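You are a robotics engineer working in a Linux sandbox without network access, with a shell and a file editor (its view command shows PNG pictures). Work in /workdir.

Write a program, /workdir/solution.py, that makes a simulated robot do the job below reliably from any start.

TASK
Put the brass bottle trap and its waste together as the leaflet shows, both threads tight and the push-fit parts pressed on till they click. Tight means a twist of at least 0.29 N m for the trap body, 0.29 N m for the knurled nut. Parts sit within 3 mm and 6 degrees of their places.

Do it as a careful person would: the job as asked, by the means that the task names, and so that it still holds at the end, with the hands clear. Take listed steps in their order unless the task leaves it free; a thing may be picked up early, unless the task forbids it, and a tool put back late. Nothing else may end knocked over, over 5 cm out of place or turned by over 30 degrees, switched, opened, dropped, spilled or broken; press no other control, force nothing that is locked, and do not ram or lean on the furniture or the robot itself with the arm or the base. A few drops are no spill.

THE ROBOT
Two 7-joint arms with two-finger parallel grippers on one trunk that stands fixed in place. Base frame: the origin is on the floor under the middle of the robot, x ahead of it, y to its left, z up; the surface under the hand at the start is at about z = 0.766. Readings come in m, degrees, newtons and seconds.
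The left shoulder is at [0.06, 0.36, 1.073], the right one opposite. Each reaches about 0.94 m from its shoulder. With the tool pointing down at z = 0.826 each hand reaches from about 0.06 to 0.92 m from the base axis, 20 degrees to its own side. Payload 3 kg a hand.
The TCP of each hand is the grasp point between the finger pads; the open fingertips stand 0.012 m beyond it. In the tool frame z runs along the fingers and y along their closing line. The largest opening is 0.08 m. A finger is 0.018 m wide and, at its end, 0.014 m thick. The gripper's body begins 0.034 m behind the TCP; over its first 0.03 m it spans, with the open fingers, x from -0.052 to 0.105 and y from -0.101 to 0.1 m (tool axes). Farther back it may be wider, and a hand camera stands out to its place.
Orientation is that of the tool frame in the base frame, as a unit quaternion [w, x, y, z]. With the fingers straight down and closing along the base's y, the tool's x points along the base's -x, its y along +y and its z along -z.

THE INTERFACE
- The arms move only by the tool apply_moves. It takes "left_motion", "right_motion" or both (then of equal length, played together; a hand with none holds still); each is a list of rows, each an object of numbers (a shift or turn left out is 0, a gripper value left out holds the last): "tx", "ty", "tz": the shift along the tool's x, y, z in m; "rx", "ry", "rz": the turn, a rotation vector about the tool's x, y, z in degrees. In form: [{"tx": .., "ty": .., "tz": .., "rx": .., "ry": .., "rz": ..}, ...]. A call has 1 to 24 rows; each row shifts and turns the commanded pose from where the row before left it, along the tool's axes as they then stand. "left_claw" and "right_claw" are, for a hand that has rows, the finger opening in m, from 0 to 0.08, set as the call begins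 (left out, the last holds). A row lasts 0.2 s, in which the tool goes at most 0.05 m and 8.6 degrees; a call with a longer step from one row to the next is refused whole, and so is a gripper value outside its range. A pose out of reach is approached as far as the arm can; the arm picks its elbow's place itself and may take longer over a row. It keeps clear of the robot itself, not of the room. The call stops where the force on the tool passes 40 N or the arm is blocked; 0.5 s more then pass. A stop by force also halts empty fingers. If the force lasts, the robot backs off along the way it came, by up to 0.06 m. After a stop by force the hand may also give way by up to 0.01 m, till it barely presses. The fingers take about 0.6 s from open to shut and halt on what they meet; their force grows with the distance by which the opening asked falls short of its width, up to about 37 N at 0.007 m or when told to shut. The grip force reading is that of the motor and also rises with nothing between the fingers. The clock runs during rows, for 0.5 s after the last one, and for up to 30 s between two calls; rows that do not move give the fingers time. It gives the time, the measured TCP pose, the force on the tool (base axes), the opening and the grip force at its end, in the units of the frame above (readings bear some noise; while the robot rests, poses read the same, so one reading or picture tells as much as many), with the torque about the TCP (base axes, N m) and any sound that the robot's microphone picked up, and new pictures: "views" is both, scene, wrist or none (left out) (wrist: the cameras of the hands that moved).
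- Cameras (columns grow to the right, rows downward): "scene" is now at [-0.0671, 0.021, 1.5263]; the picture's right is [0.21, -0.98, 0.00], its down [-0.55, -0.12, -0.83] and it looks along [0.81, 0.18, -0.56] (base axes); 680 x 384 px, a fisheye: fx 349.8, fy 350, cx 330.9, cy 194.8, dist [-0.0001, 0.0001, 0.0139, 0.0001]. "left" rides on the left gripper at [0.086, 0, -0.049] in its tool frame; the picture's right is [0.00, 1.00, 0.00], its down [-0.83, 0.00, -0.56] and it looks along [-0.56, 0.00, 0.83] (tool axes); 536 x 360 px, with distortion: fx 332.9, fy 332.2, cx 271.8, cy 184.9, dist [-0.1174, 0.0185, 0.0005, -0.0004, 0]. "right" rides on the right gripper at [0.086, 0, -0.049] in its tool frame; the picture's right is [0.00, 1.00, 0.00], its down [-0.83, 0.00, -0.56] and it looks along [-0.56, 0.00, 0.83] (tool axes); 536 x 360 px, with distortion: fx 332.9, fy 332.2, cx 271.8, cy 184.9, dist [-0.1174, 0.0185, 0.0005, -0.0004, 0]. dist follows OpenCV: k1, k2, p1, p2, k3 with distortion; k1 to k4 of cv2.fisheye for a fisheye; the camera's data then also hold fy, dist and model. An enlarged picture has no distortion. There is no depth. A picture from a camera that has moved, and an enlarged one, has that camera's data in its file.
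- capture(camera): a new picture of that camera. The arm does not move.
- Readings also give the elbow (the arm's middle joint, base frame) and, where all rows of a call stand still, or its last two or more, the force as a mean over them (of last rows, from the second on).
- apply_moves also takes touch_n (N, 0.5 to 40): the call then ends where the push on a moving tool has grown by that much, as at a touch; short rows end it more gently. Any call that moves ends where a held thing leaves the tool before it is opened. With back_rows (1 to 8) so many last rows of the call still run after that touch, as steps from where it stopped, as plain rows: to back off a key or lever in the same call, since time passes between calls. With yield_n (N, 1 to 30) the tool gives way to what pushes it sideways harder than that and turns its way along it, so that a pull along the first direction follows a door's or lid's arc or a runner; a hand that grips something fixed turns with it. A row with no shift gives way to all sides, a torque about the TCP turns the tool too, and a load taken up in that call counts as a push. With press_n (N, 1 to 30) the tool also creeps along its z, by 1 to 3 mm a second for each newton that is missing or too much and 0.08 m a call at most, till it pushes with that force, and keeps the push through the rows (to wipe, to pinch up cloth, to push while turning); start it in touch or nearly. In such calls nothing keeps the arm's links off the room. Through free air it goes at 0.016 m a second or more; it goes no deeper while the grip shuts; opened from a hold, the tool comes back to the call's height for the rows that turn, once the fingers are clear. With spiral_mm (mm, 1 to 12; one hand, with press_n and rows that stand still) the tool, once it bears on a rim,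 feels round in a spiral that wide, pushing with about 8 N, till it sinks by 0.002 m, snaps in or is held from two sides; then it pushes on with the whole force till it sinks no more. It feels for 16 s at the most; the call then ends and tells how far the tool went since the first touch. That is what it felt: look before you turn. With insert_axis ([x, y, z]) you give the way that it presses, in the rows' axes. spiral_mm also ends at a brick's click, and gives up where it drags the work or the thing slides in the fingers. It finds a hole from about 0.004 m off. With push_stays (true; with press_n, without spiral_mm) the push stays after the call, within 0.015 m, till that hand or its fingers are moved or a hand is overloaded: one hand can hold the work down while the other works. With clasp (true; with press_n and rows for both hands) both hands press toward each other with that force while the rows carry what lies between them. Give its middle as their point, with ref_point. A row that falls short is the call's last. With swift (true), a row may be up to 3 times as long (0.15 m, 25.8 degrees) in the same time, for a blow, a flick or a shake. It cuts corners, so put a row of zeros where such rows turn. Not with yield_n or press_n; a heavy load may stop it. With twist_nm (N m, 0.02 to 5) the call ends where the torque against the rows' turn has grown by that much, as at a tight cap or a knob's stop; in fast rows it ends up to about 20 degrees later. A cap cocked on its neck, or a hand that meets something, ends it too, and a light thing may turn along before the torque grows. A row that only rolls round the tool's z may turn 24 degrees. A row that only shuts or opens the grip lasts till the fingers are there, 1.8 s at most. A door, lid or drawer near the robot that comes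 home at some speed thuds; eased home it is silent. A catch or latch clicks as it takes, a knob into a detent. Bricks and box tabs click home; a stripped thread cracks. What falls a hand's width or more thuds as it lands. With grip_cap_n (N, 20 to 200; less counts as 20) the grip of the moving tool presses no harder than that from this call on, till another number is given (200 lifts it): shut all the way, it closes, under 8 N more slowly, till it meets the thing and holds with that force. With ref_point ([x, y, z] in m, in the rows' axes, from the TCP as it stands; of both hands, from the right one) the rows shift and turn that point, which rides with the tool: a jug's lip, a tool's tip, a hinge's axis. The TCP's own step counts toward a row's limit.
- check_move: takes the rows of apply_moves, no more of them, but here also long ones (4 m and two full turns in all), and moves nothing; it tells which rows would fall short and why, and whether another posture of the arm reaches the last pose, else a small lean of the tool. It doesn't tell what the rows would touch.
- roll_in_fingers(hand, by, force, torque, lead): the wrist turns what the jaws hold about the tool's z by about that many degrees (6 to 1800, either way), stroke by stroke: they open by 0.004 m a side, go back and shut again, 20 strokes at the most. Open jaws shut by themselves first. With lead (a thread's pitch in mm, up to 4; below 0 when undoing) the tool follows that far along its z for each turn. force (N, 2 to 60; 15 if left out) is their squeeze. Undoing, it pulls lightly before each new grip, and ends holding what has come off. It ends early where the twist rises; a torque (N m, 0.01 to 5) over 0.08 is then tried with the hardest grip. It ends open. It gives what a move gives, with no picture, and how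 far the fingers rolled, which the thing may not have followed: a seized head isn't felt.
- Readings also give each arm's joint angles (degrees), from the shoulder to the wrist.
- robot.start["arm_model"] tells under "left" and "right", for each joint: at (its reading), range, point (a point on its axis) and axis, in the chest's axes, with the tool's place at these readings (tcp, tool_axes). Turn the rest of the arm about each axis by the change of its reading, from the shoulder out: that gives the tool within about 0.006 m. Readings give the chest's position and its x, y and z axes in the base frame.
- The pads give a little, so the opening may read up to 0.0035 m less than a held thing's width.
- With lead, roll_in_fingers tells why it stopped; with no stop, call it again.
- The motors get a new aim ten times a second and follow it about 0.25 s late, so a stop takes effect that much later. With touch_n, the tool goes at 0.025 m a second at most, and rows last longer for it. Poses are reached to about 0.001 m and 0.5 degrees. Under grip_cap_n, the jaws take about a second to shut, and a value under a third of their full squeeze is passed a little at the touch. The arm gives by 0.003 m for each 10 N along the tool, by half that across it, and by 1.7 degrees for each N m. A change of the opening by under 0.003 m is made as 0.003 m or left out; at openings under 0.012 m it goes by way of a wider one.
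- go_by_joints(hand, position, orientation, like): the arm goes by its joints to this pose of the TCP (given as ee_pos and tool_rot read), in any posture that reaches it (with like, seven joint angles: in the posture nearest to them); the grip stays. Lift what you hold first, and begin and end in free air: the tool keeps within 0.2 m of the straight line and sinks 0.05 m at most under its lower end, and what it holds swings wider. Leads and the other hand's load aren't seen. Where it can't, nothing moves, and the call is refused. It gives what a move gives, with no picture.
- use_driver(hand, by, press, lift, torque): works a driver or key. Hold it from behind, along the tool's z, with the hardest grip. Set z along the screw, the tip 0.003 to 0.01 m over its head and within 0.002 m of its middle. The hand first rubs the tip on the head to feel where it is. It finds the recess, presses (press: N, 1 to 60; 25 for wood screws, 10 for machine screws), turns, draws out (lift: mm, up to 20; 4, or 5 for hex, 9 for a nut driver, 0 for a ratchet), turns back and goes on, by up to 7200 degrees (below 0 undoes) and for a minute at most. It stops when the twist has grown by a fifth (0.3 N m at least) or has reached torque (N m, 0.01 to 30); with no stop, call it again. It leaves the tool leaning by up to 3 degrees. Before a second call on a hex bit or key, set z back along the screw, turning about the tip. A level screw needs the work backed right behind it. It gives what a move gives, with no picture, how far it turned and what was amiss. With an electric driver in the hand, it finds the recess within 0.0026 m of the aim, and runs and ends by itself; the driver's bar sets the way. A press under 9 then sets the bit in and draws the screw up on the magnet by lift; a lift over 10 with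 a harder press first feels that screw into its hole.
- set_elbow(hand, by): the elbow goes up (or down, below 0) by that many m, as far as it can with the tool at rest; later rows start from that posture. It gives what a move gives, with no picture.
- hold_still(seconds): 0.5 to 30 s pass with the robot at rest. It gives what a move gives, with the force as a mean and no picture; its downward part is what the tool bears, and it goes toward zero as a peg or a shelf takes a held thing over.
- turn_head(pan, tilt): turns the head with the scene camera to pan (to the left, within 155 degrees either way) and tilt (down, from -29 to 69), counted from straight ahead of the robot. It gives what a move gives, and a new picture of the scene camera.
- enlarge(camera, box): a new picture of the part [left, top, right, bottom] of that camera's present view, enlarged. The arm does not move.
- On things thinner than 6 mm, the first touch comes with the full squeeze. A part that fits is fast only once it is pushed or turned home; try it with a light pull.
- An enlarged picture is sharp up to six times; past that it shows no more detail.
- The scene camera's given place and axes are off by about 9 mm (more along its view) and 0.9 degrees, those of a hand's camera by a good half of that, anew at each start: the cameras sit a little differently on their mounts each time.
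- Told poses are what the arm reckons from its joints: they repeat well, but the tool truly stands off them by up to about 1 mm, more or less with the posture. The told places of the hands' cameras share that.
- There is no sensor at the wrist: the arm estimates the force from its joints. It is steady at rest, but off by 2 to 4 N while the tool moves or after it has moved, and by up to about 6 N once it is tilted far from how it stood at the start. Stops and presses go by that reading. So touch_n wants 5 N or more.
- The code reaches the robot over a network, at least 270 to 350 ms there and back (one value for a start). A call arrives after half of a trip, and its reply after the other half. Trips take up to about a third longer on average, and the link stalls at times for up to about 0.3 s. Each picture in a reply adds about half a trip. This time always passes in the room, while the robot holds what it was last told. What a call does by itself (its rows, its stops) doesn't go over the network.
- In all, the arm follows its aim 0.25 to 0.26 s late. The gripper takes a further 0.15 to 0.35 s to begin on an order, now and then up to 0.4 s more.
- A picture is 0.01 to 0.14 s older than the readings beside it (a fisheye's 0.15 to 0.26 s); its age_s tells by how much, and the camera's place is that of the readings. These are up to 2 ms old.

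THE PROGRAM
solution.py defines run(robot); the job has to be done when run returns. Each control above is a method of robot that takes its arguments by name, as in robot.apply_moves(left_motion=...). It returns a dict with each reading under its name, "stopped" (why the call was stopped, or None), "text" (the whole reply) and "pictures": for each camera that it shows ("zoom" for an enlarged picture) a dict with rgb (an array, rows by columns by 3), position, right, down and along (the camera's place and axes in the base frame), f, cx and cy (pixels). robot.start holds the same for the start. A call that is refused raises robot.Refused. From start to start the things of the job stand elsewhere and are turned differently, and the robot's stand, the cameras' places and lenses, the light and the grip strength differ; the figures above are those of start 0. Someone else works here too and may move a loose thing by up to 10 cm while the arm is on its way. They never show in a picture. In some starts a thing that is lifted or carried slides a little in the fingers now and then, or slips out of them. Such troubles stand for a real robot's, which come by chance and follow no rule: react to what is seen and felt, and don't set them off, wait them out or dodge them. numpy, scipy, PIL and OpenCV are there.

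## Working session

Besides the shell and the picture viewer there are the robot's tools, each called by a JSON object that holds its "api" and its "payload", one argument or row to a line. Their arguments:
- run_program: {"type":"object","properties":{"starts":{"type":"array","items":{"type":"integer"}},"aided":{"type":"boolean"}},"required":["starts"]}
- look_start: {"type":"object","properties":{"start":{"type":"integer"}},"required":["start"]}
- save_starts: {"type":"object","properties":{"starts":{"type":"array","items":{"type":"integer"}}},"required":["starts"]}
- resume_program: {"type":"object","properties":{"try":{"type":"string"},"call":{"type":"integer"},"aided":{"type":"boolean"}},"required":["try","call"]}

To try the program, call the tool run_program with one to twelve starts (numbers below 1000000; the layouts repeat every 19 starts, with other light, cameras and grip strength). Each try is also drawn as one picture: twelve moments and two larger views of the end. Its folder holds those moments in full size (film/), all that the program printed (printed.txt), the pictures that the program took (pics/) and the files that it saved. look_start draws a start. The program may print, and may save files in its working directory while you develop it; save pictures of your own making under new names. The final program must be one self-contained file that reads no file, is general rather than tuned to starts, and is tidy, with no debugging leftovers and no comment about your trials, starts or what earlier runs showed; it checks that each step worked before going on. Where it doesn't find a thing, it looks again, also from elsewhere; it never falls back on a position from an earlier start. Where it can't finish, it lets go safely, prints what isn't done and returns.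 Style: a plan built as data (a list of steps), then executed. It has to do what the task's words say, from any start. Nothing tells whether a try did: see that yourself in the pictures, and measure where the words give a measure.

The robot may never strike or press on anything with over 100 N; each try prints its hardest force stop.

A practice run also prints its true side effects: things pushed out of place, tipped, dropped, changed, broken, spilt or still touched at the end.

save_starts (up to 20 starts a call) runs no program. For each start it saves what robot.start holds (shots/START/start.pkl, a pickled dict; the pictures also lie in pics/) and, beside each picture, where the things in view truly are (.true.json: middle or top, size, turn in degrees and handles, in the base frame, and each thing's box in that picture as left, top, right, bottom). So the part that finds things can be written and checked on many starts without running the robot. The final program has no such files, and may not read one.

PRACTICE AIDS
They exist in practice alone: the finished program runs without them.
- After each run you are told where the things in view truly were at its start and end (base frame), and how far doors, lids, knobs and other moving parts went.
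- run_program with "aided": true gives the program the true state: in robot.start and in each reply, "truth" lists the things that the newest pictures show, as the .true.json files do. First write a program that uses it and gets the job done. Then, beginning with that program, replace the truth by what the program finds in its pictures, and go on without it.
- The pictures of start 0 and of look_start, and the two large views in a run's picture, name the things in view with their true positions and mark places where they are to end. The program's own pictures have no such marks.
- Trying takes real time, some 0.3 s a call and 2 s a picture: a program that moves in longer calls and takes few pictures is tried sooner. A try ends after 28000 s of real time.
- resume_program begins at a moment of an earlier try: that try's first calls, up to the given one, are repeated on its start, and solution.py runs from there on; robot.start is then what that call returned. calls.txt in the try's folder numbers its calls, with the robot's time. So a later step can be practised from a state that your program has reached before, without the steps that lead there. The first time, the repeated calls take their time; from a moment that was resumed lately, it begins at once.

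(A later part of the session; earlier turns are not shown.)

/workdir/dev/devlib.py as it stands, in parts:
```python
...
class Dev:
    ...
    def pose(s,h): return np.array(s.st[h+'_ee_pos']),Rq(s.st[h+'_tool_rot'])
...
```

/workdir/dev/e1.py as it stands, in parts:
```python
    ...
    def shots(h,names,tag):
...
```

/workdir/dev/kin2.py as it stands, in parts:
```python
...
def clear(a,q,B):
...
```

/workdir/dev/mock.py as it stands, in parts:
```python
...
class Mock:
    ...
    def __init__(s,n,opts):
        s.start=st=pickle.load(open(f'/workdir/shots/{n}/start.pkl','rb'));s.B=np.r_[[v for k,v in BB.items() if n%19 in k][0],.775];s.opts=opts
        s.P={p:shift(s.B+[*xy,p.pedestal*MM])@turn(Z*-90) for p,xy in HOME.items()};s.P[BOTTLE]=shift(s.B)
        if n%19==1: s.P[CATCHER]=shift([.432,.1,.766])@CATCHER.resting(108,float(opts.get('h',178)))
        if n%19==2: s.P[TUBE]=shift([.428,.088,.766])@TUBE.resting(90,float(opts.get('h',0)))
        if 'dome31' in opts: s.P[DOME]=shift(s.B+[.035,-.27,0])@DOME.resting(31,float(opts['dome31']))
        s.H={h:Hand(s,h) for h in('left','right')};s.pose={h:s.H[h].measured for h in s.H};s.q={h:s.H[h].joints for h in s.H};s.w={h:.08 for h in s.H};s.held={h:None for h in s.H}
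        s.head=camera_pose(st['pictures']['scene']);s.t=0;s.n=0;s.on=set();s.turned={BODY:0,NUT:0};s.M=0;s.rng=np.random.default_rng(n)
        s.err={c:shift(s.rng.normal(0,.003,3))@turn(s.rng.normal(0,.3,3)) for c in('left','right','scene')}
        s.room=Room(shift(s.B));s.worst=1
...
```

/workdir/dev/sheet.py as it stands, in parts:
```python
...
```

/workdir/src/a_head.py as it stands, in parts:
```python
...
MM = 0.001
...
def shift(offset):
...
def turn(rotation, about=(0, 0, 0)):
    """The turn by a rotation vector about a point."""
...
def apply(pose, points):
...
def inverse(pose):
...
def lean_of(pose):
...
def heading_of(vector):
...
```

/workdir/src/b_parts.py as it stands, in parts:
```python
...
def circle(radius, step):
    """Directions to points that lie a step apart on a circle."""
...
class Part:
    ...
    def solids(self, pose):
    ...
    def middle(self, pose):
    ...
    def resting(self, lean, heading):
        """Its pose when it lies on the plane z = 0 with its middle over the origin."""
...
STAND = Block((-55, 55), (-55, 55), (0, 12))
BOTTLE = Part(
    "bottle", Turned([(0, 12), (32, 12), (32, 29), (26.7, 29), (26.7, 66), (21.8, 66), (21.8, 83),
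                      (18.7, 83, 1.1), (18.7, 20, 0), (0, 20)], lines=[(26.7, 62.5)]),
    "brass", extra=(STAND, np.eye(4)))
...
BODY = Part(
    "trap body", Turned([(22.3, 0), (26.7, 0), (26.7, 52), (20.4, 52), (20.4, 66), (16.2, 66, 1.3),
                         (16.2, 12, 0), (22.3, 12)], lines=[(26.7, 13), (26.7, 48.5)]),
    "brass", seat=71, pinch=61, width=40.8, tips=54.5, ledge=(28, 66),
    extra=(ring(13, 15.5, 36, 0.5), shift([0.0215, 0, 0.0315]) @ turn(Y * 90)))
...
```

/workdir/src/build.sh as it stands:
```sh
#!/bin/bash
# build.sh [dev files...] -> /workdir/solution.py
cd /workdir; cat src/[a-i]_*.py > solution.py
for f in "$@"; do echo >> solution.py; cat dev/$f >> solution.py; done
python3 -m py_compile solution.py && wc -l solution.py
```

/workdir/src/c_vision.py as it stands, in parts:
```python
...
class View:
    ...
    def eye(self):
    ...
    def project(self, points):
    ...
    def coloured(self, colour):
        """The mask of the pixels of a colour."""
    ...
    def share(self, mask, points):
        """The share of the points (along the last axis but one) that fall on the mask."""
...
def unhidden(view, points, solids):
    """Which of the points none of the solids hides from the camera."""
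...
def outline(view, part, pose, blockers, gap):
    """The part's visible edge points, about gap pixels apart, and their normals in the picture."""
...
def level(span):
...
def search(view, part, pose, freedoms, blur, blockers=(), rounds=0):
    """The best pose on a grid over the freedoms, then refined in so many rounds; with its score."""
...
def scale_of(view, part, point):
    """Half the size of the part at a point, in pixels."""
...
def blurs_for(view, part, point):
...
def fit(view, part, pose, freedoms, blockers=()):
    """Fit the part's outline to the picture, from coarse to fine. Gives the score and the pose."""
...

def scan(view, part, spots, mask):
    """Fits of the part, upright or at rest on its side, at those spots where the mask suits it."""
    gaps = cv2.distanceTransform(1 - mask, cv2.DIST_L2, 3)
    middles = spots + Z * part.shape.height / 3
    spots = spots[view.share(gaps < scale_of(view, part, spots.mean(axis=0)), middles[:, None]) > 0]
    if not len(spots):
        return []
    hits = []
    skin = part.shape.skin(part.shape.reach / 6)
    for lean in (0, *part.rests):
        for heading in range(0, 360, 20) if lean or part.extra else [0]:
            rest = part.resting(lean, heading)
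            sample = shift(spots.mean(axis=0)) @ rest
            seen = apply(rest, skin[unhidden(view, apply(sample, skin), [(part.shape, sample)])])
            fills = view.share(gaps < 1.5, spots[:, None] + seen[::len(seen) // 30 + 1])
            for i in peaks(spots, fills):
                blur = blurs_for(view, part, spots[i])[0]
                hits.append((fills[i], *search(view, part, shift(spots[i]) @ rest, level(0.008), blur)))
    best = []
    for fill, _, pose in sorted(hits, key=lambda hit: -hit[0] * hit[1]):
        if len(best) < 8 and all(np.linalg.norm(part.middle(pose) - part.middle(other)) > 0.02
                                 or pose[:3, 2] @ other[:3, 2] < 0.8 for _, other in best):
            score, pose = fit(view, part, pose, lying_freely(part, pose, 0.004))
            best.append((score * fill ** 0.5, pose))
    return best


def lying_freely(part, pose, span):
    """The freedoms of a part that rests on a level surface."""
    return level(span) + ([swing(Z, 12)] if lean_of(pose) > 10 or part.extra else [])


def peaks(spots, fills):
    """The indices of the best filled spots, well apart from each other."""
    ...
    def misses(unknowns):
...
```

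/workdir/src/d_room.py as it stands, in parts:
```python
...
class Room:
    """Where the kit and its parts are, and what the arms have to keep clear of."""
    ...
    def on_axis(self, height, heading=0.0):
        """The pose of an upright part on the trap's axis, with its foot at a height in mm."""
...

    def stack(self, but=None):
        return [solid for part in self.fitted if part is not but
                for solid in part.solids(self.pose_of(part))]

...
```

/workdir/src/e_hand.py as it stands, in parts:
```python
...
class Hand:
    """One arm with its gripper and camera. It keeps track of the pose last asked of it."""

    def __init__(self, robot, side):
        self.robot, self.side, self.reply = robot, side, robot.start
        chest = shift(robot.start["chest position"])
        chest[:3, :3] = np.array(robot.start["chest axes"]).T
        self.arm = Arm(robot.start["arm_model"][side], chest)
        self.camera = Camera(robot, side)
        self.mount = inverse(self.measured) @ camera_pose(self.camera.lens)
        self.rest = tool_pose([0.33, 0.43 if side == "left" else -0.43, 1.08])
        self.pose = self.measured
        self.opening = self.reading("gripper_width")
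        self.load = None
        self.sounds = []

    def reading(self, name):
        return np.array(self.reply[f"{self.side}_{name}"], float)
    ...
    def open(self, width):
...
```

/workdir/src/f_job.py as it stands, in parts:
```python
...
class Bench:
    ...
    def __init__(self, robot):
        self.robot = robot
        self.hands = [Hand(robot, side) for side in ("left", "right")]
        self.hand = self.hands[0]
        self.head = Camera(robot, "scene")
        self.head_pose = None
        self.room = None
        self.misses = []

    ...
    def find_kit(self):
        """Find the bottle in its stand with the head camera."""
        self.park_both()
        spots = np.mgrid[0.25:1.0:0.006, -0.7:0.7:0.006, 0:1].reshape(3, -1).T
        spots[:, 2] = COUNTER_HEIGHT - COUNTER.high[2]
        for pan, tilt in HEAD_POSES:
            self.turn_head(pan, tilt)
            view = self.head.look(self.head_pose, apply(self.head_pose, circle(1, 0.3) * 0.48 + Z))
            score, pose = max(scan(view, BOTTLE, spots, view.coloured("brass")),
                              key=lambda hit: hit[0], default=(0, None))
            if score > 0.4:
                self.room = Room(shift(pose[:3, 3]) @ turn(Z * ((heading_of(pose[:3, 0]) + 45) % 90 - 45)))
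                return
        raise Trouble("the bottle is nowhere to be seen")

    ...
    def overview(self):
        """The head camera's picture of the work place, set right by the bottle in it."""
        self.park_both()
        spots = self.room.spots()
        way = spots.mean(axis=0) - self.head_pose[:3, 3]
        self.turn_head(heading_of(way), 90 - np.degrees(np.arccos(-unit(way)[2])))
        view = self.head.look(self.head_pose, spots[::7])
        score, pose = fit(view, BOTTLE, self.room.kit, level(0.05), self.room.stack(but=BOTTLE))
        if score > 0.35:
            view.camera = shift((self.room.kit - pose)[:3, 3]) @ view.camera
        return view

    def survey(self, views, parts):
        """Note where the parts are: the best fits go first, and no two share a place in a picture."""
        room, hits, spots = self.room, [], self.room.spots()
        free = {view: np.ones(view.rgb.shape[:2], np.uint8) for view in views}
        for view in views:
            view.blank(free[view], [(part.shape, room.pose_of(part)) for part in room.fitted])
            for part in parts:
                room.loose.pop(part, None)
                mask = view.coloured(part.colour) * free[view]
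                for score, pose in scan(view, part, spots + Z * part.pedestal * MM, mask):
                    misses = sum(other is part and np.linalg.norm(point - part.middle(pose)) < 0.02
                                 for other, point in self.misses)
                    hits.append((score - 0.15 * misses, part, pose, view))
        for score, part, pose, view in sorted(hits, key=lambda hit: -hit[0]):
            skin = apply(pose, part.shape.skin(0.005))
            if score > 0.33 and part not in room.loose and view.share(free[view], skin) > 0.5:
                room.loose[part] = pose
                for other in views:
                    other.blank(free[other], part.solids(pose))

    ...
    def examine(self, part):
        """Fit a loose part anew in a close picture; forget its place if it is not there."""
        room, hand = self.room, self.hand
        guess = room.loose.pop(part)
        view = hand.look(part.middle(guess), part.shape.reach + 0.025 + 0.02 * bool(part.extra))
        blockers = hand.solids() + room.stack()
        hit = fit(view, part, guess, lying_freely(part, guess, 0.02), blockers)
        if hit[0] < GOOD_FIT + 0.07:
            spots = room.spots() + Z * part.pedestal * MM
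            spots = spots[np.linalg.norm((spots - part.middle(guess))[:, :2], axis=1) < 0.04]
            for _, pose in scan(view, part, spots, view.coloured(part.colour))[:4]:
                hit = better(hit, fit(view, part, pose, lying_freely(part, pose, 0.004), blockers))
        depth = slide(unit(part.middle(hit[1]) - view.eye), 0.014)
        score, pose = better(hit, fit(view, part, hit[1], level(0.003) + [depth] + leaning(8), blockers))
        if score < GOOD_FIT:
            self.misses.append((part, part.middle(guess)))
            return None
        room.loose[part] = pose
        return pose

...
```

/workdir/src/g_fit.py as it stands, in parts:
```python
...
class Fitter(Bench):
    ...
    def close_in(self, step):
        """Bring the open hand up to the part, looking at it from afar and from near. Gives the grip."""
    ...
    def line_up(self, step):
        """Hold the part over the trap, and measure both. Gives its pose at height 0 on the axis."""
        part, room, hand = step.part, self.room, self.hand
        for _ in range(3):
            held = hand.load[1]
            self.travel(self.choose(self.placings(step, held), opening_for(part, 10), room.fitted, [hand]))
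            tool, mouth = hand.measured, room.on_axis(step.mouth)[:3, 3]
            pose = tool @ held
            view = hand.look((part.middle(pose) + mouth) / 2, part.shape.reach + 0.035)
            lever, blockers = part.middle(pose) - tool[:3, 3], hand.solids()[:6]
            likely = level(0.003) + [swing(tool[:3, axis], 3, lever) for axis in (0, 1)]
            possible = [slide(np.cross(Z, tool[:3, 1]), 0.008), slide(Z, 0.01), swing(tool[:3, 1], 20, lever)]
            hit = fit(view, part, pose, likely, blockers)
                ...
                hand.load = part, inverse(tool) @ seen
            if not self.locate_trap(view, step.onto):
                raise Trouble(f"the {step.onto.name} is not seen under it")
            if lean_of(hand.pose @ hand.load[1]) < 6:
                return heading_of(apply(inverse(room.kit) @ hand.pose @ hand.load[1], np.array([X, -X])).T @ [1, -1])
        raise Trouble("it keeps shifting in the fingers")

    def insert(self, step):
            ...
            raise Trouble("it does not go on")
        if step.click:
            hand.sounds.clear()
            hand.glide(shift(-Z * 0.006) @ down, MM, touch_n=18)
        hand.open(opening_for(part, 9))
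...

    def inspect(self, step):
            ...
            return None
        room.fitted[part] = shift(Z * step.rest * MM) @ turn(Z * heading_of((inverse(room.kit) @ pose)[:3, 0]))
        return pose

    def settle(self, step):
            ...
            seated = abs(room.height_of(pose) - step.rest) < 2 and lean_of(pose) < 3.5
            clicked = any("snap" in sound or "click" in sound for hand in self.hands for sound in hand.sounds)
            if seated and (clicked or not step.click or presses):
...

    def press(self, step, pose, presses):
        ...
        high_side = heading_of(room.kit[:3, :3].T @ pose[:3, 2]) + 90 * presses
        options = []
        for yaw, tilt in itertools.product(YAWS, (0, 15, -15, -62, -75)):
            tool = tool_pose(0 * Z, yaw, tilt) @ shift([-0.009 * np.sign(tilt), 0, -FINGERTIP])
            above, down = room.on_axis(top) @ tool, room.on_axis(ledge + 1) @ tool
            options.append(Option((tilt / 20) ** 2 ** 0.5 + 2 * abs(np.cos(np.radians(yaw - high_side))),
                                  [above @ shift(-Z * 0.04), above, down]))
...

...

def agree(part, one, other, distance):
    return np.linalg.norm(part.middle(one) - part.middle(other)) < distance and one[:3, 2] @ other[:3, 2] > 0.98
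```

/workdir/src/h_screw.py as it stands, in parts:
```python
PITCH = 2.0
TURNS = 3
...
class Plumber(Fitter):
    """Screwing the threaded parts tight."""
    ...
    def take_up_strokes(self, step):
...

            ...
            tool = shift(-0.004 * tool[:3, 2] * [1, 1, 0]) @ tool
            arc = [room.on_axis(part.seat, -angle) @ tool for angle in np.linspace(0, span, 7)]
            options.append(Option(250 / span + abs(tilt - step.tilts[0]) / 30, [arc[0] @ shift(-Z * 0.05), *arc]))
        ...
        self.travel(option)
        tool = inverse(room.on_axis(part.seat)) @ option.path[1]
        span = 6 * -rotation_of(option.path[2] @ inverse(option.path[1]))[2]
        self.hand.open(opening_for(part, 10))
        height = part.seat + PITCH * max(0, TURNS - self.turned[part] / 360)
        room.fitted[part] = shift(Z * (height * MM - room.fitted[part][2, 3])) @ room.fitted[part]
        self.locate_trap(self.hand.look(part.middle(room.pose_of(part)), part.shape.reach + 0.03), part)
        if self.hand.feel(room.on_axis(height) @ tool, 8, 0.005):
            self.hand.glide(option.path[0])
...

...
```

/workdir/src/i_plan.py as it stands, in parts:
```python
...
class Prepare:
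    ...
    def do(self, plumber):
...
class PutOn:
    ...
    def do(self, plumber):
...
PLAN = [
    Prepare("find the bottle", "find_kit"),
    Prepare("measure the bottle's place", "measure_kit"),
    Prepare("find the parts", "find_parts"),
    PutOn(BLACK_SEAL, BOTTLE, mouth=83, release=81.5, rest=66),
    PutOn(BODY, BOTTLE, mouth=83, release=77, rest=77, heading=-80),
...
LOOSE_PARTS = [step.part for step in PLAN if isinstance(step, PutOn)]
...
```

```bash
cd /workdir; python3 - <<'E'
import re
def sub(f,a,b):
    s=open('src/'+f).read(); assert s.count(a)==1,(f,a,s.count(a)); open('src/'+f,'w').write(s.replace(a,b))
# sounds shared
sub('e_hand.py','''    def __init__(self, robot, side):
        self.robot, self.side, self.reply = robot, side, robot.start
''','''    def __init__(self, robot, side, sounds):
        self.robot, self.side, self.sounds, self.reply = robot, side, sounds, robot.start
''')
sub('e_hand.py','''        self.load = None
        self.sounds = []
''','''        self.load = None
''')
sub('f_job.py','''        self.hands = [Hand(robot, side) for side in ("left", "right")]
''','''        self.sounds = []
        self.hands = [Hand(robot, side, self.sounds) for side in ("left", "right")]
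''')
sub('g_fit.py','''        if step.click:
            hand.sounds.clear()
''','''        if step.click:
''')
sub('g_fit.py','''        part, room, hand = step.part, self.room, self.hand
        for attempt in range(3):
''','''        part, room, hand = step.part, self.room, self.hand
        self.sounds.clear()
        for attempt in range(3):
''')
sub('g_fit.py','for hand in self.hands for sound in hand.sounds','for sound in self.sounds')
sub('g_fit.py','(tilt / 20) ** 2 ** 0.5 + ','abs(tilt) / 15 + ')
sub('g_fit.py','heading_of(apply(inverse(room.kit) @ hand.pose @ hand.load[1], np.array([X, -X])).T @ [1, -1])','room.heading_of(hand.pose @ hand.load[1])')
sub('g_fit.py','turn(Z * heading_of((inverse(room.kit) @ pose)[:3, 0]))','turn(Z * room.heading_of(pose))')
sub('d_room.py','''    def stack(self, but=None):''','''    def heading_of(self, pose):
        return heading_of(self.kit[:3, :3].T @ pose[:3, 0])

    def stack(self, but=None):''')
sub('h_screw.py','''        options = []
        for span''','''        height = part.seat + PITCH * max(0, TURNS - self.turned[part] / 360)
        room.fitted[part] = shift(Z * (height * MM - room.fitted[part][2, 3])) @ room.fitted[part]
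        options = []
        for span''')
sub('h_screw.py','arc = [room.on_axis(part.seat, -angle)','arc = [room.on_axis(height, -angle)')
sub('h_screw.py','tool = inverse(room.on_axis(part.seat)) @','tool = inverse(room.on_axis(height)) @')
sub('h_screw.py','''        height = part.seat + PITCH * max(0, TURNS - self.turned[part] / 360)
        room.fitted[part] = shift(Z * (height * MM - room.fitted[part][2, 3])) @ room.fitted[part]
        self.locate_trap''','''        self.locate_trap''')
s=open('dev/mock.py').read().replace("Hand(s,h) for","Hand(s,h,[]) for");open('dev/mock.py','w').write(s)
E
cat > dev/t_mockbody.py <<'E'
import sys
sys.argv=['x']
exec(open('/workdir/dev/mock.py').read().split("if __name__")[0])
m=Mock(0,{});p=Plumber(m)
for s in PLAN[:3]: s.do(p)
print({k.name:(round(heading_of(v[:3,0])),round(lean_of(v))) for k,v in p.room.loose.items()})
g=p.close_in(PLAN[4]);print(heading_of(p.room.loose[BODY][:3,0]))
E
src/build.sh; cd dev; time python3 t_mockbody.py
```

```text
1543 solution.py
{'black seal': (0, 0), 'white seal': (0, 0), 'flange': (0, 0), 'blue washer': (0, 0), 'dome': (0, 0), 'knurled nut': (0, 0), 'waste body': (0, 0), 'hair catcher': (-179, 108), 'trap body': (17, 0), 'inlet tube': (109, 90)}
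18.305845883193612
real	1m12.306s
user	1m11.098s
sys	0m1.739s
```

```bash
cd /workdir; cat > dev/t_mockbody.py <<'E'
import sys
sys.argv=['x']
exec(open('/workdir/dev/mock.py').read().split("if __name__")[0])
m=Mock(0,{});p=Plumber(m)
PLAN[0].do(p);print(p.room.kit[:3,3]-m.B)
p.room.kit=shift(m.B)
v=p.overview();im=v.rgb.copy()
p.survey([v],LOOSE_PARTS)
im=cv2.resize(im,None,fx=2,fy=2)
for k,T in p.room.loose.items():
    print(k.name,(k.middle(T)-k.middle(m.P[k])).round(3),round(heading_of(T[:3,0])),round(lean_of(T)))
    for u in v.project(outline(v,k,T,[],2)[0]): cv2.circle(im,tuple((2*u+.5).astype(int)),0,(255,0,0),-1)
cv2.imwrite('/workdir/pics/s.png',im[...,::-1])
E
cd dev; time python3 t_mockbody.py
```

```text
[ 0.015 -0.008 -0.012]
black seal [-0.002 -0.001  0.   ] 0 0
white seal [-0.  0.  0.] 0 0
blue washer [ 0.001 -0.     0.   ] 0 0
flange [-0.001  0.001  0.   ] 0 0
dome [-0.001  0.     0.   ] 0 0
knurled nut [-0. -0.  0.] 0 0
waste body [-0.001  0.     0.   ] 0 0
hair catcher [ 0.005  0.    -0.007] -179 108
trap body [0.001 0.    0.   ] 18 0
inlet tube [-0.064  0.027 -0.039] 109 90
real	0m41.137s
user	0m36.730s
sys	0m0.531s
```

View /workdir/pics/s.png

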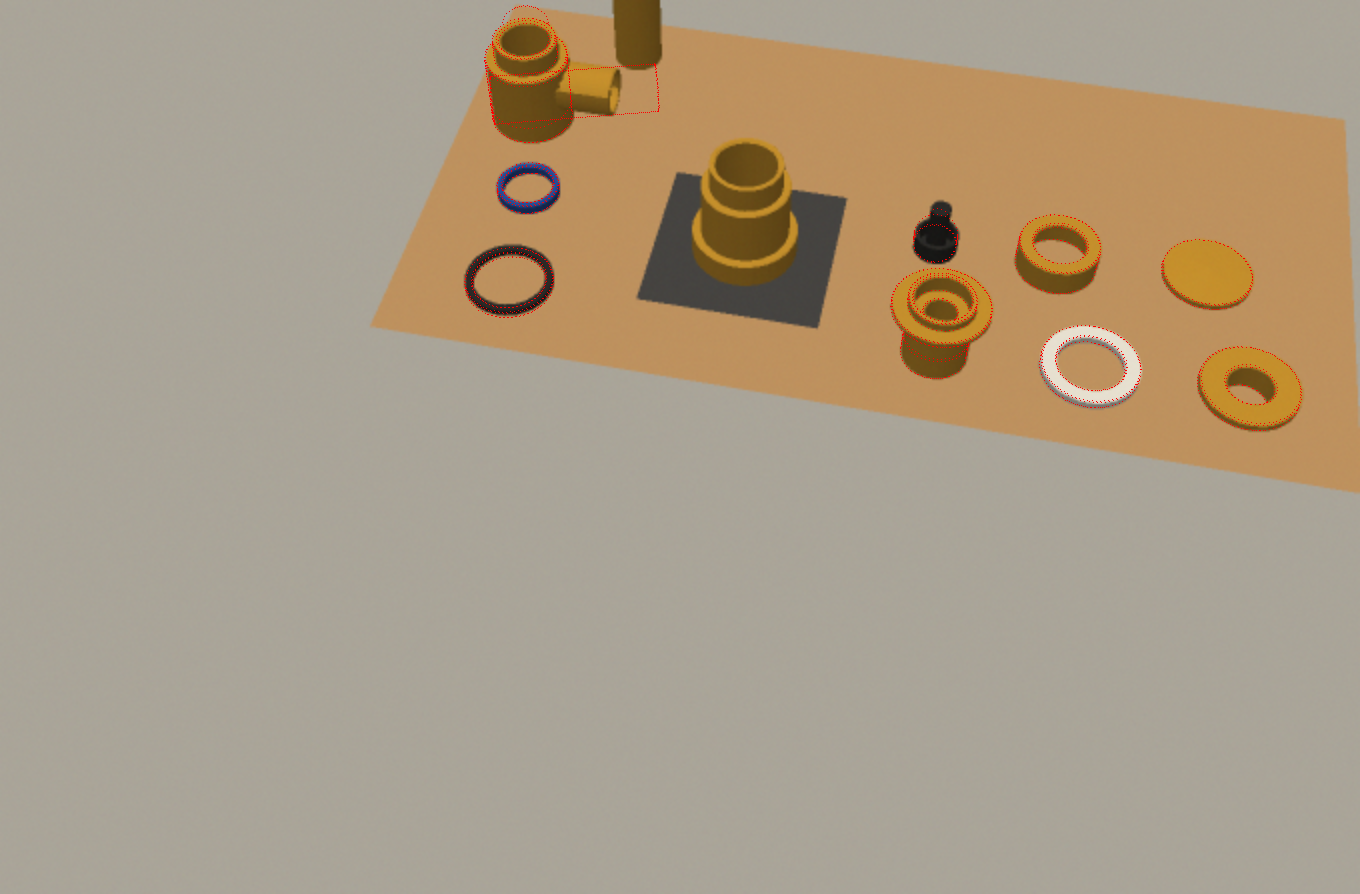

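```bash
cd /workdir; cat dev/t_scan.py; python3 - <<'E'
import pickle
S=pickle.load(open('runs/016_start1/shots.pkl','rb'))
print([(i,s['tag'],s['rgb'].shape[:2],round(s['f'])) for i,s in enumerate(S)])
E
```

```text
import sys,pickle,time
exec(''.join(open(f'/workdir/src/{f}.py').read() for f in('a_head','b_parts','c_vision')))
PARTS={'trap bottle':BOTTLE,'black seal':BLACK_SEAL,'trap body':BODY,'inlet tube':TUBE,'blue washer':WASHER,'knurled nut':NUT,'waste body':WASTE,'white seal':WHITE_SEAL,'waste flange':FLANGE,'hair catcher':CATCHER,'waste dome':DOME}
def draw(view,part,pose,im=None,blockers=(),col=(255,0,0)):
    im=view.rgb.copy() if im is None else im
    for q in view.project(outline(view,part,pose,blockers,4)[0]): cv2.circle(im,(int(q[0]*8),int(q[1]*8)),6,col,-1,cv2.LINE_AA,shift=3)
    return im
BB={0:(.583,.125),2:(.583,.125),1:(.583,.075),10:(.583,.075),3:(.583,-.025),5:(.683,.025),12:(.683,.125),7:(.583,.025),14:(.633,.075),9:(.683,.075)}
def grey_of(s,cam):
    im=pickle.load(open(f'/workdir/shots/{s}/start.pkl','rb'))['pictures'][cam]['rgb'].astype(float)+3
    return np.percentile(im[...,2]/im[...,0],70)
if __name__=='__main__':
  np.set_printoptions(precision=3,suppress=True,linewidth=200)
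  for s in sys.argv[2:]:
    S=pickle.load(open(f'/workdir/runs/016_start{s}/shots.pkl','rb'));pic=S[2] if sys.argv[1]=='a' else S[-3];g=grey_of(s,'scene');v=View(pic,np.eye(4),g);T={t['name']:t for t in pic['truth']}
    B=np.r_[BB[int(s)],.775];sc,p=fit(v,BOTTLE,shift(B),level(.05));v.camera=shift(B-p[:3,3])@v.camera;print('start',s,'grey %.2f'%g,'bottle %.2f'%sc)
    G=np.array([(x,y,0) for x in np.arange(-.33,.22,.004) for y in np.arange(-.38,.35,.004) if not(x>.085 and y<.06)])
    G[:,2]=np.where((G[:,0]>-.1)&(G[:,1]<.21),0,-.009)
    for n,part in list(PARTS.items())[1:]:
        t0=time.time();m=v.coloured(part.colour);v.blank(m,BOTTLE.solids(shift(B)))
        hits=sorted(scan(v,part,G+B+Z*part.pedestal*MM,m),key=lambda h:-h[0])
        c=np.array(T[n]['centre'][:2]) if n in T else np.zeros(2)
        print('%-13s'%n,' | '.join('%.2f %s L%d'%(sc,((part.middle(p)[:2]-c)*1e3).round().astype(int),lean_of(p)) for sc,p in hits[:4]),'%.1fs'%(time.time()-t0))
[(0, 'head', (384, 680), 350), (1, 'survey', (680, 680), 828), (2, 'survey', (680, 680), 943), (3, 'survey', (680, 680), 765), (4, 'survey', (680, 680), 488), (5, 'cal', (357, 536), 548), (6, 'cal', (357, 536), 551), (7, 'cal', (357, 536), 780), (8, 'cal', (357, 536), 426), (9, 'black seal', (357, 536), 679), (10, 'dropped black seal', (357, 536), 292), (11, 'dropped black seal', (357, 536), 685), (12, 'blue washer', (357, 536), 674), (13, 'dropped blue washer', (357, 536), 292), (14, 'dropped blue washer', (357, 536), 682), (15, 'trap body', (357, 536), 430), (16, 'dropped trap body', (357, 536), 292), (17, 'dropped trap body', (357, 536), 742), (18, 'inlet tube', (357, 536), 520), (19, 'cal', (357, 536), 542), (20, 'cal', (357, 536), 610), (21, 'cal', (357, 536), 846), (22, 'cal', (357, 536), 546), (23, 'knurled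 nut', (357, 536), 675), (24, 'dropped knurled nut', (357, 536), 292), (25, 'dropped knurled nut', (357, 536), 670), (26, 'waste body', (357, 536), 679), (27, 'dropped waste body', (357, 536), 292), (28, 'dropped waste body', (357, 536), 706), (29, 'white seal', (357, 536), 679), (30, 'dropped white seal', (357, 536), 292), (31, 'dropped white seal', (357, 536), 685), (32, 'waste flange', (357, 536), 679), (33, 'dropped waste flange', (357, 536), 292), (34, 'dropped waste flange', (357, 536), 686), (35, 'lying hair catcher', (357, 536), 482), (36, 'waste dome', (357, 536), 678), (37, 'dropped waste dome', (357, 536), 292), (38, 'dropped waste dome', (357, 536), 677), (39, 'survey2', (680, 680), 828), (40, 'survey2', (680, 680), 943), (41, 'survey2', (680, 680), 765), (42, 'survey2', (680, 680), 488)]
```

```bash
cd /workdir; cat > dev/ed.py <<'E'
def sub(f,a,b,n=1):
    s=open('/workdir/src/'+f).read(); assert s.count(a)==n,(f,a,s.count(a)); open('/workdir/src/'+f,'w').write(s.replace(a,b))
def between(f,a,b,new):
    s=open('/workdir/src/'+f).read(); assert s.count(a)==1,(f,a,s.count(a)); i=s.index(a); j=s.index(b,i+len(a)) if b else len(s)
    open('/workdir/src/'+f,'w').write(s[:i]+new+s[j:])
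E
cd dev; python3 - <<'E'
from ed import *
between('c_vision.py','def scan(','def lying_freely','''def evidence(view, part, score, pose):
    """How much speaks for a fit: one that accounts for more edges counts for more."""
    return (score - 0.25) * len(outline(view, part, pose, (), 6)[0])


def scan(view, part, spots, mask):
    """Fits of the part, upright or at rest on its side, at those spots where the mask suits it."""
    gaps = cv2.distanceTransform(1 - mask, cv2.DIST_L2, 3)
    middles = spots + Z * part.shape.height / 3
    spots = spots[view.share(gaps < scale_of(view, part, spots.mean(axis=0)), middles[:, None]) > 0]
    if not len(spots):
        return []
    rough, skin = [], np.vstack([apply(pose, shape.skin(part.shape.reach / 6))
                                 for shape, pose in part.solids(np.eye(4)) if shape is not STAND])
    for lean in (0, *part.rests):
        for heading in range(0, 360, 20) if lean or part.extra else [0]:
            rest = part.resting(lean, heading)
            sample = shift(spots.mean(axis=0)) @ rest
            seen = apply(rest, skin[unhidden(view, apply(sample, skin), part.solids(sample))])
            fills = view.share(gaps < 1.5, spots[:, None] + seen[::len(seen) // 30 + 1])
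            for i in peaks(spots, fills):
                blur = blurs_for(view, part, spots[i])[0]
                score, pose = search(view, part, shift(spots[i]) @ rest, level(0.008), blur)
                rough.append((evidence(view, part, score * fills[i], pose), fills[i], pose))
    hits = []
    for _, fill, pose in sorted(rough, key=lambda hit: -hit[0]):
        if len(hits) < 8 and not any(agree(part, pose, other, 0.02, 35) for _, other in hits):
            score, pose = fit(view, part, pose, lying_freely(part, pose, 0.004))
            hits.append((score * fill ** 0.5, pose))
    return sorted(hits, key=lambda hit: -evidence(view, part, *hit))


def agree(part, one, other, distance, angle=11):
    """Whether two poses of a part are alike."""
    ways = (0, 2) if part.extra else (2,)
    return (np.linalg.norm(part.middle(one) - part.middle(other)) < distance
            and all(one[:3, way] @ other[:3, way] > np.cos(np.radians(angle)) for way in ways))


''')
between('g_fit.py','\n\ndef agree(',None,'\n\n')
sub('f_job.py','''spots[::7])''','''np.vstack([spots[::7], spots[::7] + Z * 0.1]))''')
sub('f_job.py','''                    misses = sum(other is part and np.linalg.norm(point - part.middle(pose)) < 0.02
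                                 for other, point in self.misses)
                    hits.append((score - 0.15 * misses, part, pose, view))
        for score, part, pose, view in sorted(hits, key=lambda hit: -hit[0]):
''','''                    score -= 0.15 * sum(other is part and agree(part, pose, missed, 0.02, 35)
                                        for other, missed in self.misses)
                    hits.append((view, part, score, pose))
        for view, part, score, pose in sorted(hits, key=lambda hit: -evidence(*hit)):
''')
sub('f_job.py','self.misses.append((part, part.middle(guess)))','self.misses.append((part, guess))')
sub('f_job.py','''            score, pose = max(scan(view, BOTTLE, spots, view.coloured("brass")),
                              key=lambda hit: hit[0], default=(0, None))
            if score > 0.4:
                self.room = Room(shift(pose[:3, 3]) @ turn(Z * ((heading_of(pose[:3, 0]) + 45) % 90 - 45)))
                return
''','''            for score, pose in scan(view, BOTTLE, spots, view.coloured("brass"))[:1]:
                if score > 0.4:
                    self.room = Room(shift(pose[:3, 3]) @ turn(Z * ((heading_of(pose[:3, 0]) + 45) % 90 - 45)))
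                    return
''')
s=open('t_scan.py').read()
s=s.replace("hits=sorted(scan(v,part,G+B+Z*part.pedestal*MM,m),key=lambda h:-h[0])","hits=scan(v,part,G+B+Z*part.pedestal*MM,m)").replace("'%.2f %s L%d'%(sc,","'%.2f e%d %s L%d h%d'%(sc,evidence(v,part,sc,p),").replace("lean_of(p)) for","lean_of(p),heading_of(p[:3,0])) for").replace('hits[:4]','hits[:3]')
s=s.replace("S[2] if sys.argv[1]=='a' else S[-3]","{'a':S[2],'b':S[-3],'c':S[3],'d':S[-2],'e':S[4]}[sys.argv[1]]")
open('t_scan.py','w').write(s)
E
(python3 t_scan.py c 1 2 > /tmp/o1 &  python3 t_scan.py d 5 9 > /tmp/o2; wait); cat /tmp/o1 /tmp/o2
```

```text
start 1 grey 0.90 bottle 0.00
black seal     0.1s
trap body     0.41 e25 [-102 -330] L0 h17 | 0.28 e5 [-179 -437] L0 h40 | 0.27 e4 [-183 -440] L0 h-83 3.5s
inlet tube    0.28 e2 [-118 -332] L89 h93 | 0.24 e-1 [-162 -325] L89 h-131 | 0.22 e-2 [-131 -360] L89 h74 1.8s
blue washer    0.0s
knurled nut   0.59 e34 [7 4] L0 h0 | 0.50 e28 [-8  7] L89 h-12 | 0.48 e22 [-6  7] L89 h159 2.2s
waste body    0.42 e33 [ -19 -167] L0 h0 | 0.39 e26 [   2 -183] L77 h141 | 0.39 e24 [ 89 -59] L77 h177 3.0s
white seal    0.83 e65 [6 5] L0 h0 | 0.21 e-3 [-282   65] L0 h0 | 0.21 e-4 [-107 -136] L0 h0 1.1s
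waste flange  0.60 e34 [3 6] L0 h0 | 0.51 e23 [-3  6] L44 h149 | 0.48 e21 [90 30] L0 h0 2.2s
hair catcher  0.40 e8 [  95 -401] L108 h-93 | 0.32 e4 [ -27 -401] L108 h-93 | 0.32 e4 [  -8 -402] L108 h-97 0.9s
waste dome    0.71 e26 [6 4] L0 h0 | 0.56 e17 [-92 -24] L31 h132 | 0.53 e17 [-21   7] L31 h4 2.3s
start 2 grey 0.93 bottle 0.00
black seal     0.1s
trap body     0.28 e5 [-103 -417] L0 h-161 | 0.28 e5 [-176 -440] L0 h-18 | 0.27 e4 [-102 -417] L0 h6 2.1s
inlet tube    0.23 e-1 [ 155 -242] L89 h-165 | 0.23 e-2 [ 128 -247] L89 h34 | 0.23 e-2 [ 158 -254] L89 h8 1.2s
blue washer    0.0s
knurled nut   0.43 e22 [ -89 -106] L89 h-17 | 0.45 e22 [ -9 -82] L89 h167 | 0.44 e20 [ -81 -110] L0 h0 1.4s
waste body    0.41 e30 [ -17 -169] L0 h0 | 0.39 e26 [   7 -169] L77 h-174 | 0.38 e24 [   4 -186] L77 h140 2.3s
white seal    0.22 e-2 [-102 -137] L0 h0 | 0.21 e-4 [-79 -18] L0 h0 | 0.20 e-6 [-277 -145] L0 h0 0.9s
waste flange  0.63 e37 [6 5] L0 h0 | 0.48 e21 [-1  5] L43 h153 | 0.47 e20 [89 29] L0 h0 1.7s
hair catcher  0.32 e4 [-201 -263] L108 h-89 | 0.30 e2 [-140 -259] L108 h-92 | 0.24 e0 [-111 -275] L108 h-153 0.7s
waste dome    0.68 e25 [7 3] L0 h0 | 0.63 e23 [-80 -20] L0 h0 | 0.51 e16 [-20   7] L31 h0 1.4s
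start 5 grey 0.99 bottle 0.00
black seal     0.1s
trap body     0.38 e22 [-112 -350] L0 h-2 | 0.37 e21 [-160 -292] L0 h41 | 0.36 e19 [-160 -291] L0 h-5 4.0s
inlet tube    0.27 e1 [-174 -291] L89 h121 | 0.26 e1 [-193 -261] L89 h-17 | 0.26 e1 [-200 -248] L89 h29 2.4s
blue washer    0.1s
knurled nut   0.62 e36 [  4 -21] L0 h0 | 0.52 e31 [-13 -15] L89 h-15 | 0.49 e23 [ -8 -16] L89 h165 3.1s
waste body    0.54 e53 [  4 -19] L0 h0 | 0.41 e27 [ 54 -79] L0 h0 | 0.41 e26 [  -3 -202] L77 h151 4.6s
white seal    0.82 e59 [  3 -19] L0 h0 | 0.24 e-1 [-79  79] L0 h0 | 0.24 e-1 [-79 -49] L0 h0 1.3s
waste flange  0.58 e30 [  3 -21] L0 h0 | 0.49 e22 [79 94] L0 h0 | 0.48 e21 [ 33 156] L0 h0 3.2s
hair catcher  0.52 e16 [  6 -20] L0 h0 | 0.52 e8 [ 11 -20] L108 h178 | 0.42 e5 [  8 -23] L108 h165 0.6s
waste dome    0.60 e20 [-88 -30] L0 h0 | 0.61 e19 [  3 -22] L0 h0 | 0.55 e16 [-11  86] L0 h0 3.2s
start 9 grey 0.94 bottle 0.00
black seal    0.21 e-4 [ 120 -413] L0 h0 0.3s
trap body     0.35 e17 [-149 -342] L0 h0 | 0.34 e16 [-149 -342] L0 h42 | 0.33 e14 [-148 -342] L0 h-81 3.2s
inlet tube    0.29 e3 [-172 -352] L89 h75 | 0.26 e1 [-175 -351] L89 h-104 | 0.26 e0 [-224 -403] L89 h41 1.9s
blue washer    0.0s
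knurled nut   0.63 e39 [-36  -8] L0 h0 | 0.52 e31 [-52  -6] L89 h-6 | 0.47 e23 [-55  -7] L89 h175 2.2s
waste body    0.42 e31 [ 16 -69] L0 h0 | 0.39 e26 [ -55 -177] L0 h0 | 0.40 e26 [ -33 -191] L77 h150 2.8s
white seal    0.79 e59 [-28  -9] L0 h0 | 0.27 e1 [ 118 -131] L0 h0 | 0.25 e0 [113  25] L0 h0 0.8s
waste flange  0.57 e28 [-29  -6] L0 h0 | 0.49 e22 [ 40 106] L0 h0 | 0.47 e21 [ 69 100] L43 h-1 2.5s
hair catcher  0.40 e4 [  53 -198] L108 h169 | 0.32 e2 [  39 -161] L108 h94 | 0.30 e1 [  42 -155] L108 h80 0.8s
waste dome    0.61 e21 [-114  -40] L0 h0 | 0.61 e20 [-33  -7] L31 h94 | 0.59 e19 [-43  73] L0 h0 2.3s
```

```bash
cd /workdir/dev; (python3 t_scan.py e 1 2 > /tmp/o1 &  python3 t_scan.py b 5 9 > /tmp/o2; wait); cat /tmp/o1 /tmp/o2; python3 sheet.py ../runs/016_start2/shots.pkl 1 2 3 4
```

```text
start 1 grey 0.90 bottle 0.60
black seal     0.1s
trap body     0.53 e36 [ 6 15] L0 h-87 | 0.48 e31 [ 8 16] L0 h-175 | 0.52 e28 [ 8 16] L0 h18 9.2s
inlet tube    0.68 e25 [ 7 -2] L0 h0 | 0.60 e19 [46  6] L89 h-166 | 0.58 e18 [47  6] L89 h13 5.4s
blue washer    0.1s
knurled nut   0.59 e23 [-2 -1] L0 h0 | 0.50 e18 [-19   1] L89 h-3 | 0.47 e18 [-75  64] L89 h-7 5.7s
waste body    0.51 e32 [-2  0] L0 h0 | 0.48 e28 [ -28 -171] L0 h0 | 0.45 e23 [ 53 -62] L0 h0 8.6s
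white seal    0.84 e44 [-2  0] L0 h0 | 0.62 e24 [114 574] L0 h0 | 0.40 e10 [ -6 472] L0 h0 3.2s
waste flange  0.62 e23 [-5  1] L0 h0 | 0.57 e17 [113 437] L44 h9 | 0.55 e17 [ 74 115] L0 h0 6.2s
hair catcher  0.37 e4 [ -50 -405] L108 h-89 | 0.33 e3 [  26 -405] L108 h-84 | 0.32 e2 [ -21 -406] L108 h-88 1.2s
waste dome    0.64 e13 [-9  2] L30 h-173 | 0.61 e13 [-102  -28] L31 h139 | 0.55 e12 [-127  -20] L31 h0 5.9s
start 2 grey 0.93 bottle 0.60
black seal     0.1s
trap body     0.57 e40 [ 3 15] L0 h-88 | 0.54 e32 [ 4 15] L0 h23 | 0.47 e29 [ 4 15] L0 h-174 8.1s
inlet tube    0.72 e34 [1 2] L89 h1 | 0.69 e32 [1 1] L89 h-178 | 0.40 e11 [-23  -7] L0 h0 4.4s
blue washer    0.1s
knurled nut   0.59 e23 [-1  3] L0 h0 | 0.60 e21 [-214  141] L89 h91 | 0.54 e21 [ -91 -109] L0 h0 5.4s
waste body    0.47 e27 [-2  1] L0 h0 | 0.47 e27 [ -25 -170] L0 h0 | 0.45 e23 [ 55 -61] L0 h0 7.2s
white seal    0.84 e43 [1 3] L0 h0 | 0.63 e24 [112 572] L0 h0 | 0.40 e9 [177 521] L0 h0 3.5s
waste flange  0.65 e24 [-2  5] L0 h0 | 0.54 e17 [ 74 116] L0 h0 | 0.52 e15 [-13   6] L44 h167 5.5s
hair catcher  0.69 e10 [6 1] L108 h179 | 0.45 e8 [1 1] L0 h0 | 0.43 e7 [ -90 -260] L108 h-88 1.4s
waste dome    0.63 e14 [-1  4] L0 h0 | 0.61 e14 [-9 92] L0 h0 | 0.56 e13 [-122  -18] L31 h19 5.3s
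start 5 grey 0.99 bottle 0.61
black seal    0.77 e68 [2 2] L0 h0 | 0.20 e-6 [ 107 -528] L0 h0 0.2s
trap body     0.54 e61 [ 6 15] L0 h-80 | 0.54 e55 [ 6 15] L0 h21 | 0.47 e52 [ 6 15] L0 h-118 9.4s
inlet tube    0.73 e52 [ 5 -2] L0 h0 | 0.55 e30 [43  2] L89 h6 | 0.53 e28 [45  2] L89 h-173 5.6s
blue washer   0.71 e44 [3 1] L0 h0 0.1s
knurled nut   0.63 e46 [-2 -1] L0 h0 | 0.50 e34 [-20   4] L89 h-15 | 0.51 e29 [129 368] L0 h0 6.4s
waste body    0.55 e68 [-4  1] L0 h0 | 0.40 e31 [  -8 -179] L77 h159 | 0.40 e30 [174 294] L0 h0 9.6s
white seal    0.74 e64 [-4  1] L0 h0 | 0.31 e6 [184 518] L0 h0 | 0.26 e0 [203 548] L0 h0 1.5s
waste flange  0.60 e38 [-6 -1] L0 h0 | 0.51 e29 [ 74 113] L0 h0 | 0.51 e29 [ 26 177] L0 h0 6.6s
hair catcher  0.58 e25 [-1 -1] L0 h0 | 0.50 e9 [ 0 -2] L108 h168 | 0.42 e6 [ -2 263] L108 h-172 3.4s
waste dome    0.66 e27 [-4 -2] L0 h0 | 0.59 e24 [-64 172] L0 h0 | 0.56 e22 [-94 -10] L0 h0 6.4s
start 9 grey 0.94 bottle 0.53
black seal    0.72 e62 [ 3 -5] L0 h0 | 0.19 e-7 [ 116 -517] L0 h0 | 0.17 e-9 [  63 -519] L0 h0 0.4s
trap body     0.48 e50 [-5 10] L0 h-77 | 0.48 e45 [-5 10] L0 h17 | 0.42 e43 [-4 10] L0 h-118 10.4s
inlet tube    0.61 e40 [-13  -5] L0 h0 | 0.51 e27 [30  3] L89 h-169 | 0.37 e12 [-8 -7] L89 h16 5.6s
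blue washer   0.77 e50 [-1 -5] L0 h0 0.1s
knurled nut   0.65 e51 [2 7] L0 h0 | 0.51 e37 [-15   8] L89 h-7 | 0.48 e29 [-17   7] L89 h175 7.1s
waste body    0.52 e61 [4 4] L0 h0 | 0.41 e31 [5 4] L77 h-9 | 0.40 e31 [   4 -175] L77 h153 10.3s
white seal    0.74 e64 [9 5] L0 h0 | 0.44 e9 [162 503] L0 h0 | 0.19 e-7 [149 447] L0 h0 1.6s
waste flange  0.58 e37 [7 8] L0 h0 | 0.49 e27 [ 77 121] L0 h0 | 0.45 e23 [ 32 179] L0 h0 6.8s
hair catcher  0.54 e22 [2 3] L0 h0 | 0.51 e10 [6 4] L108 h-178 | 0.38 e6 [ 1 -5] L108 h130 3.2s
waste dome    0.66 e28 [4 8] L31 h94 | 0.60 e25 [-76 -25] L0 h0 | 0.57 e23 [-50 147] L0 h0 6.1s
```

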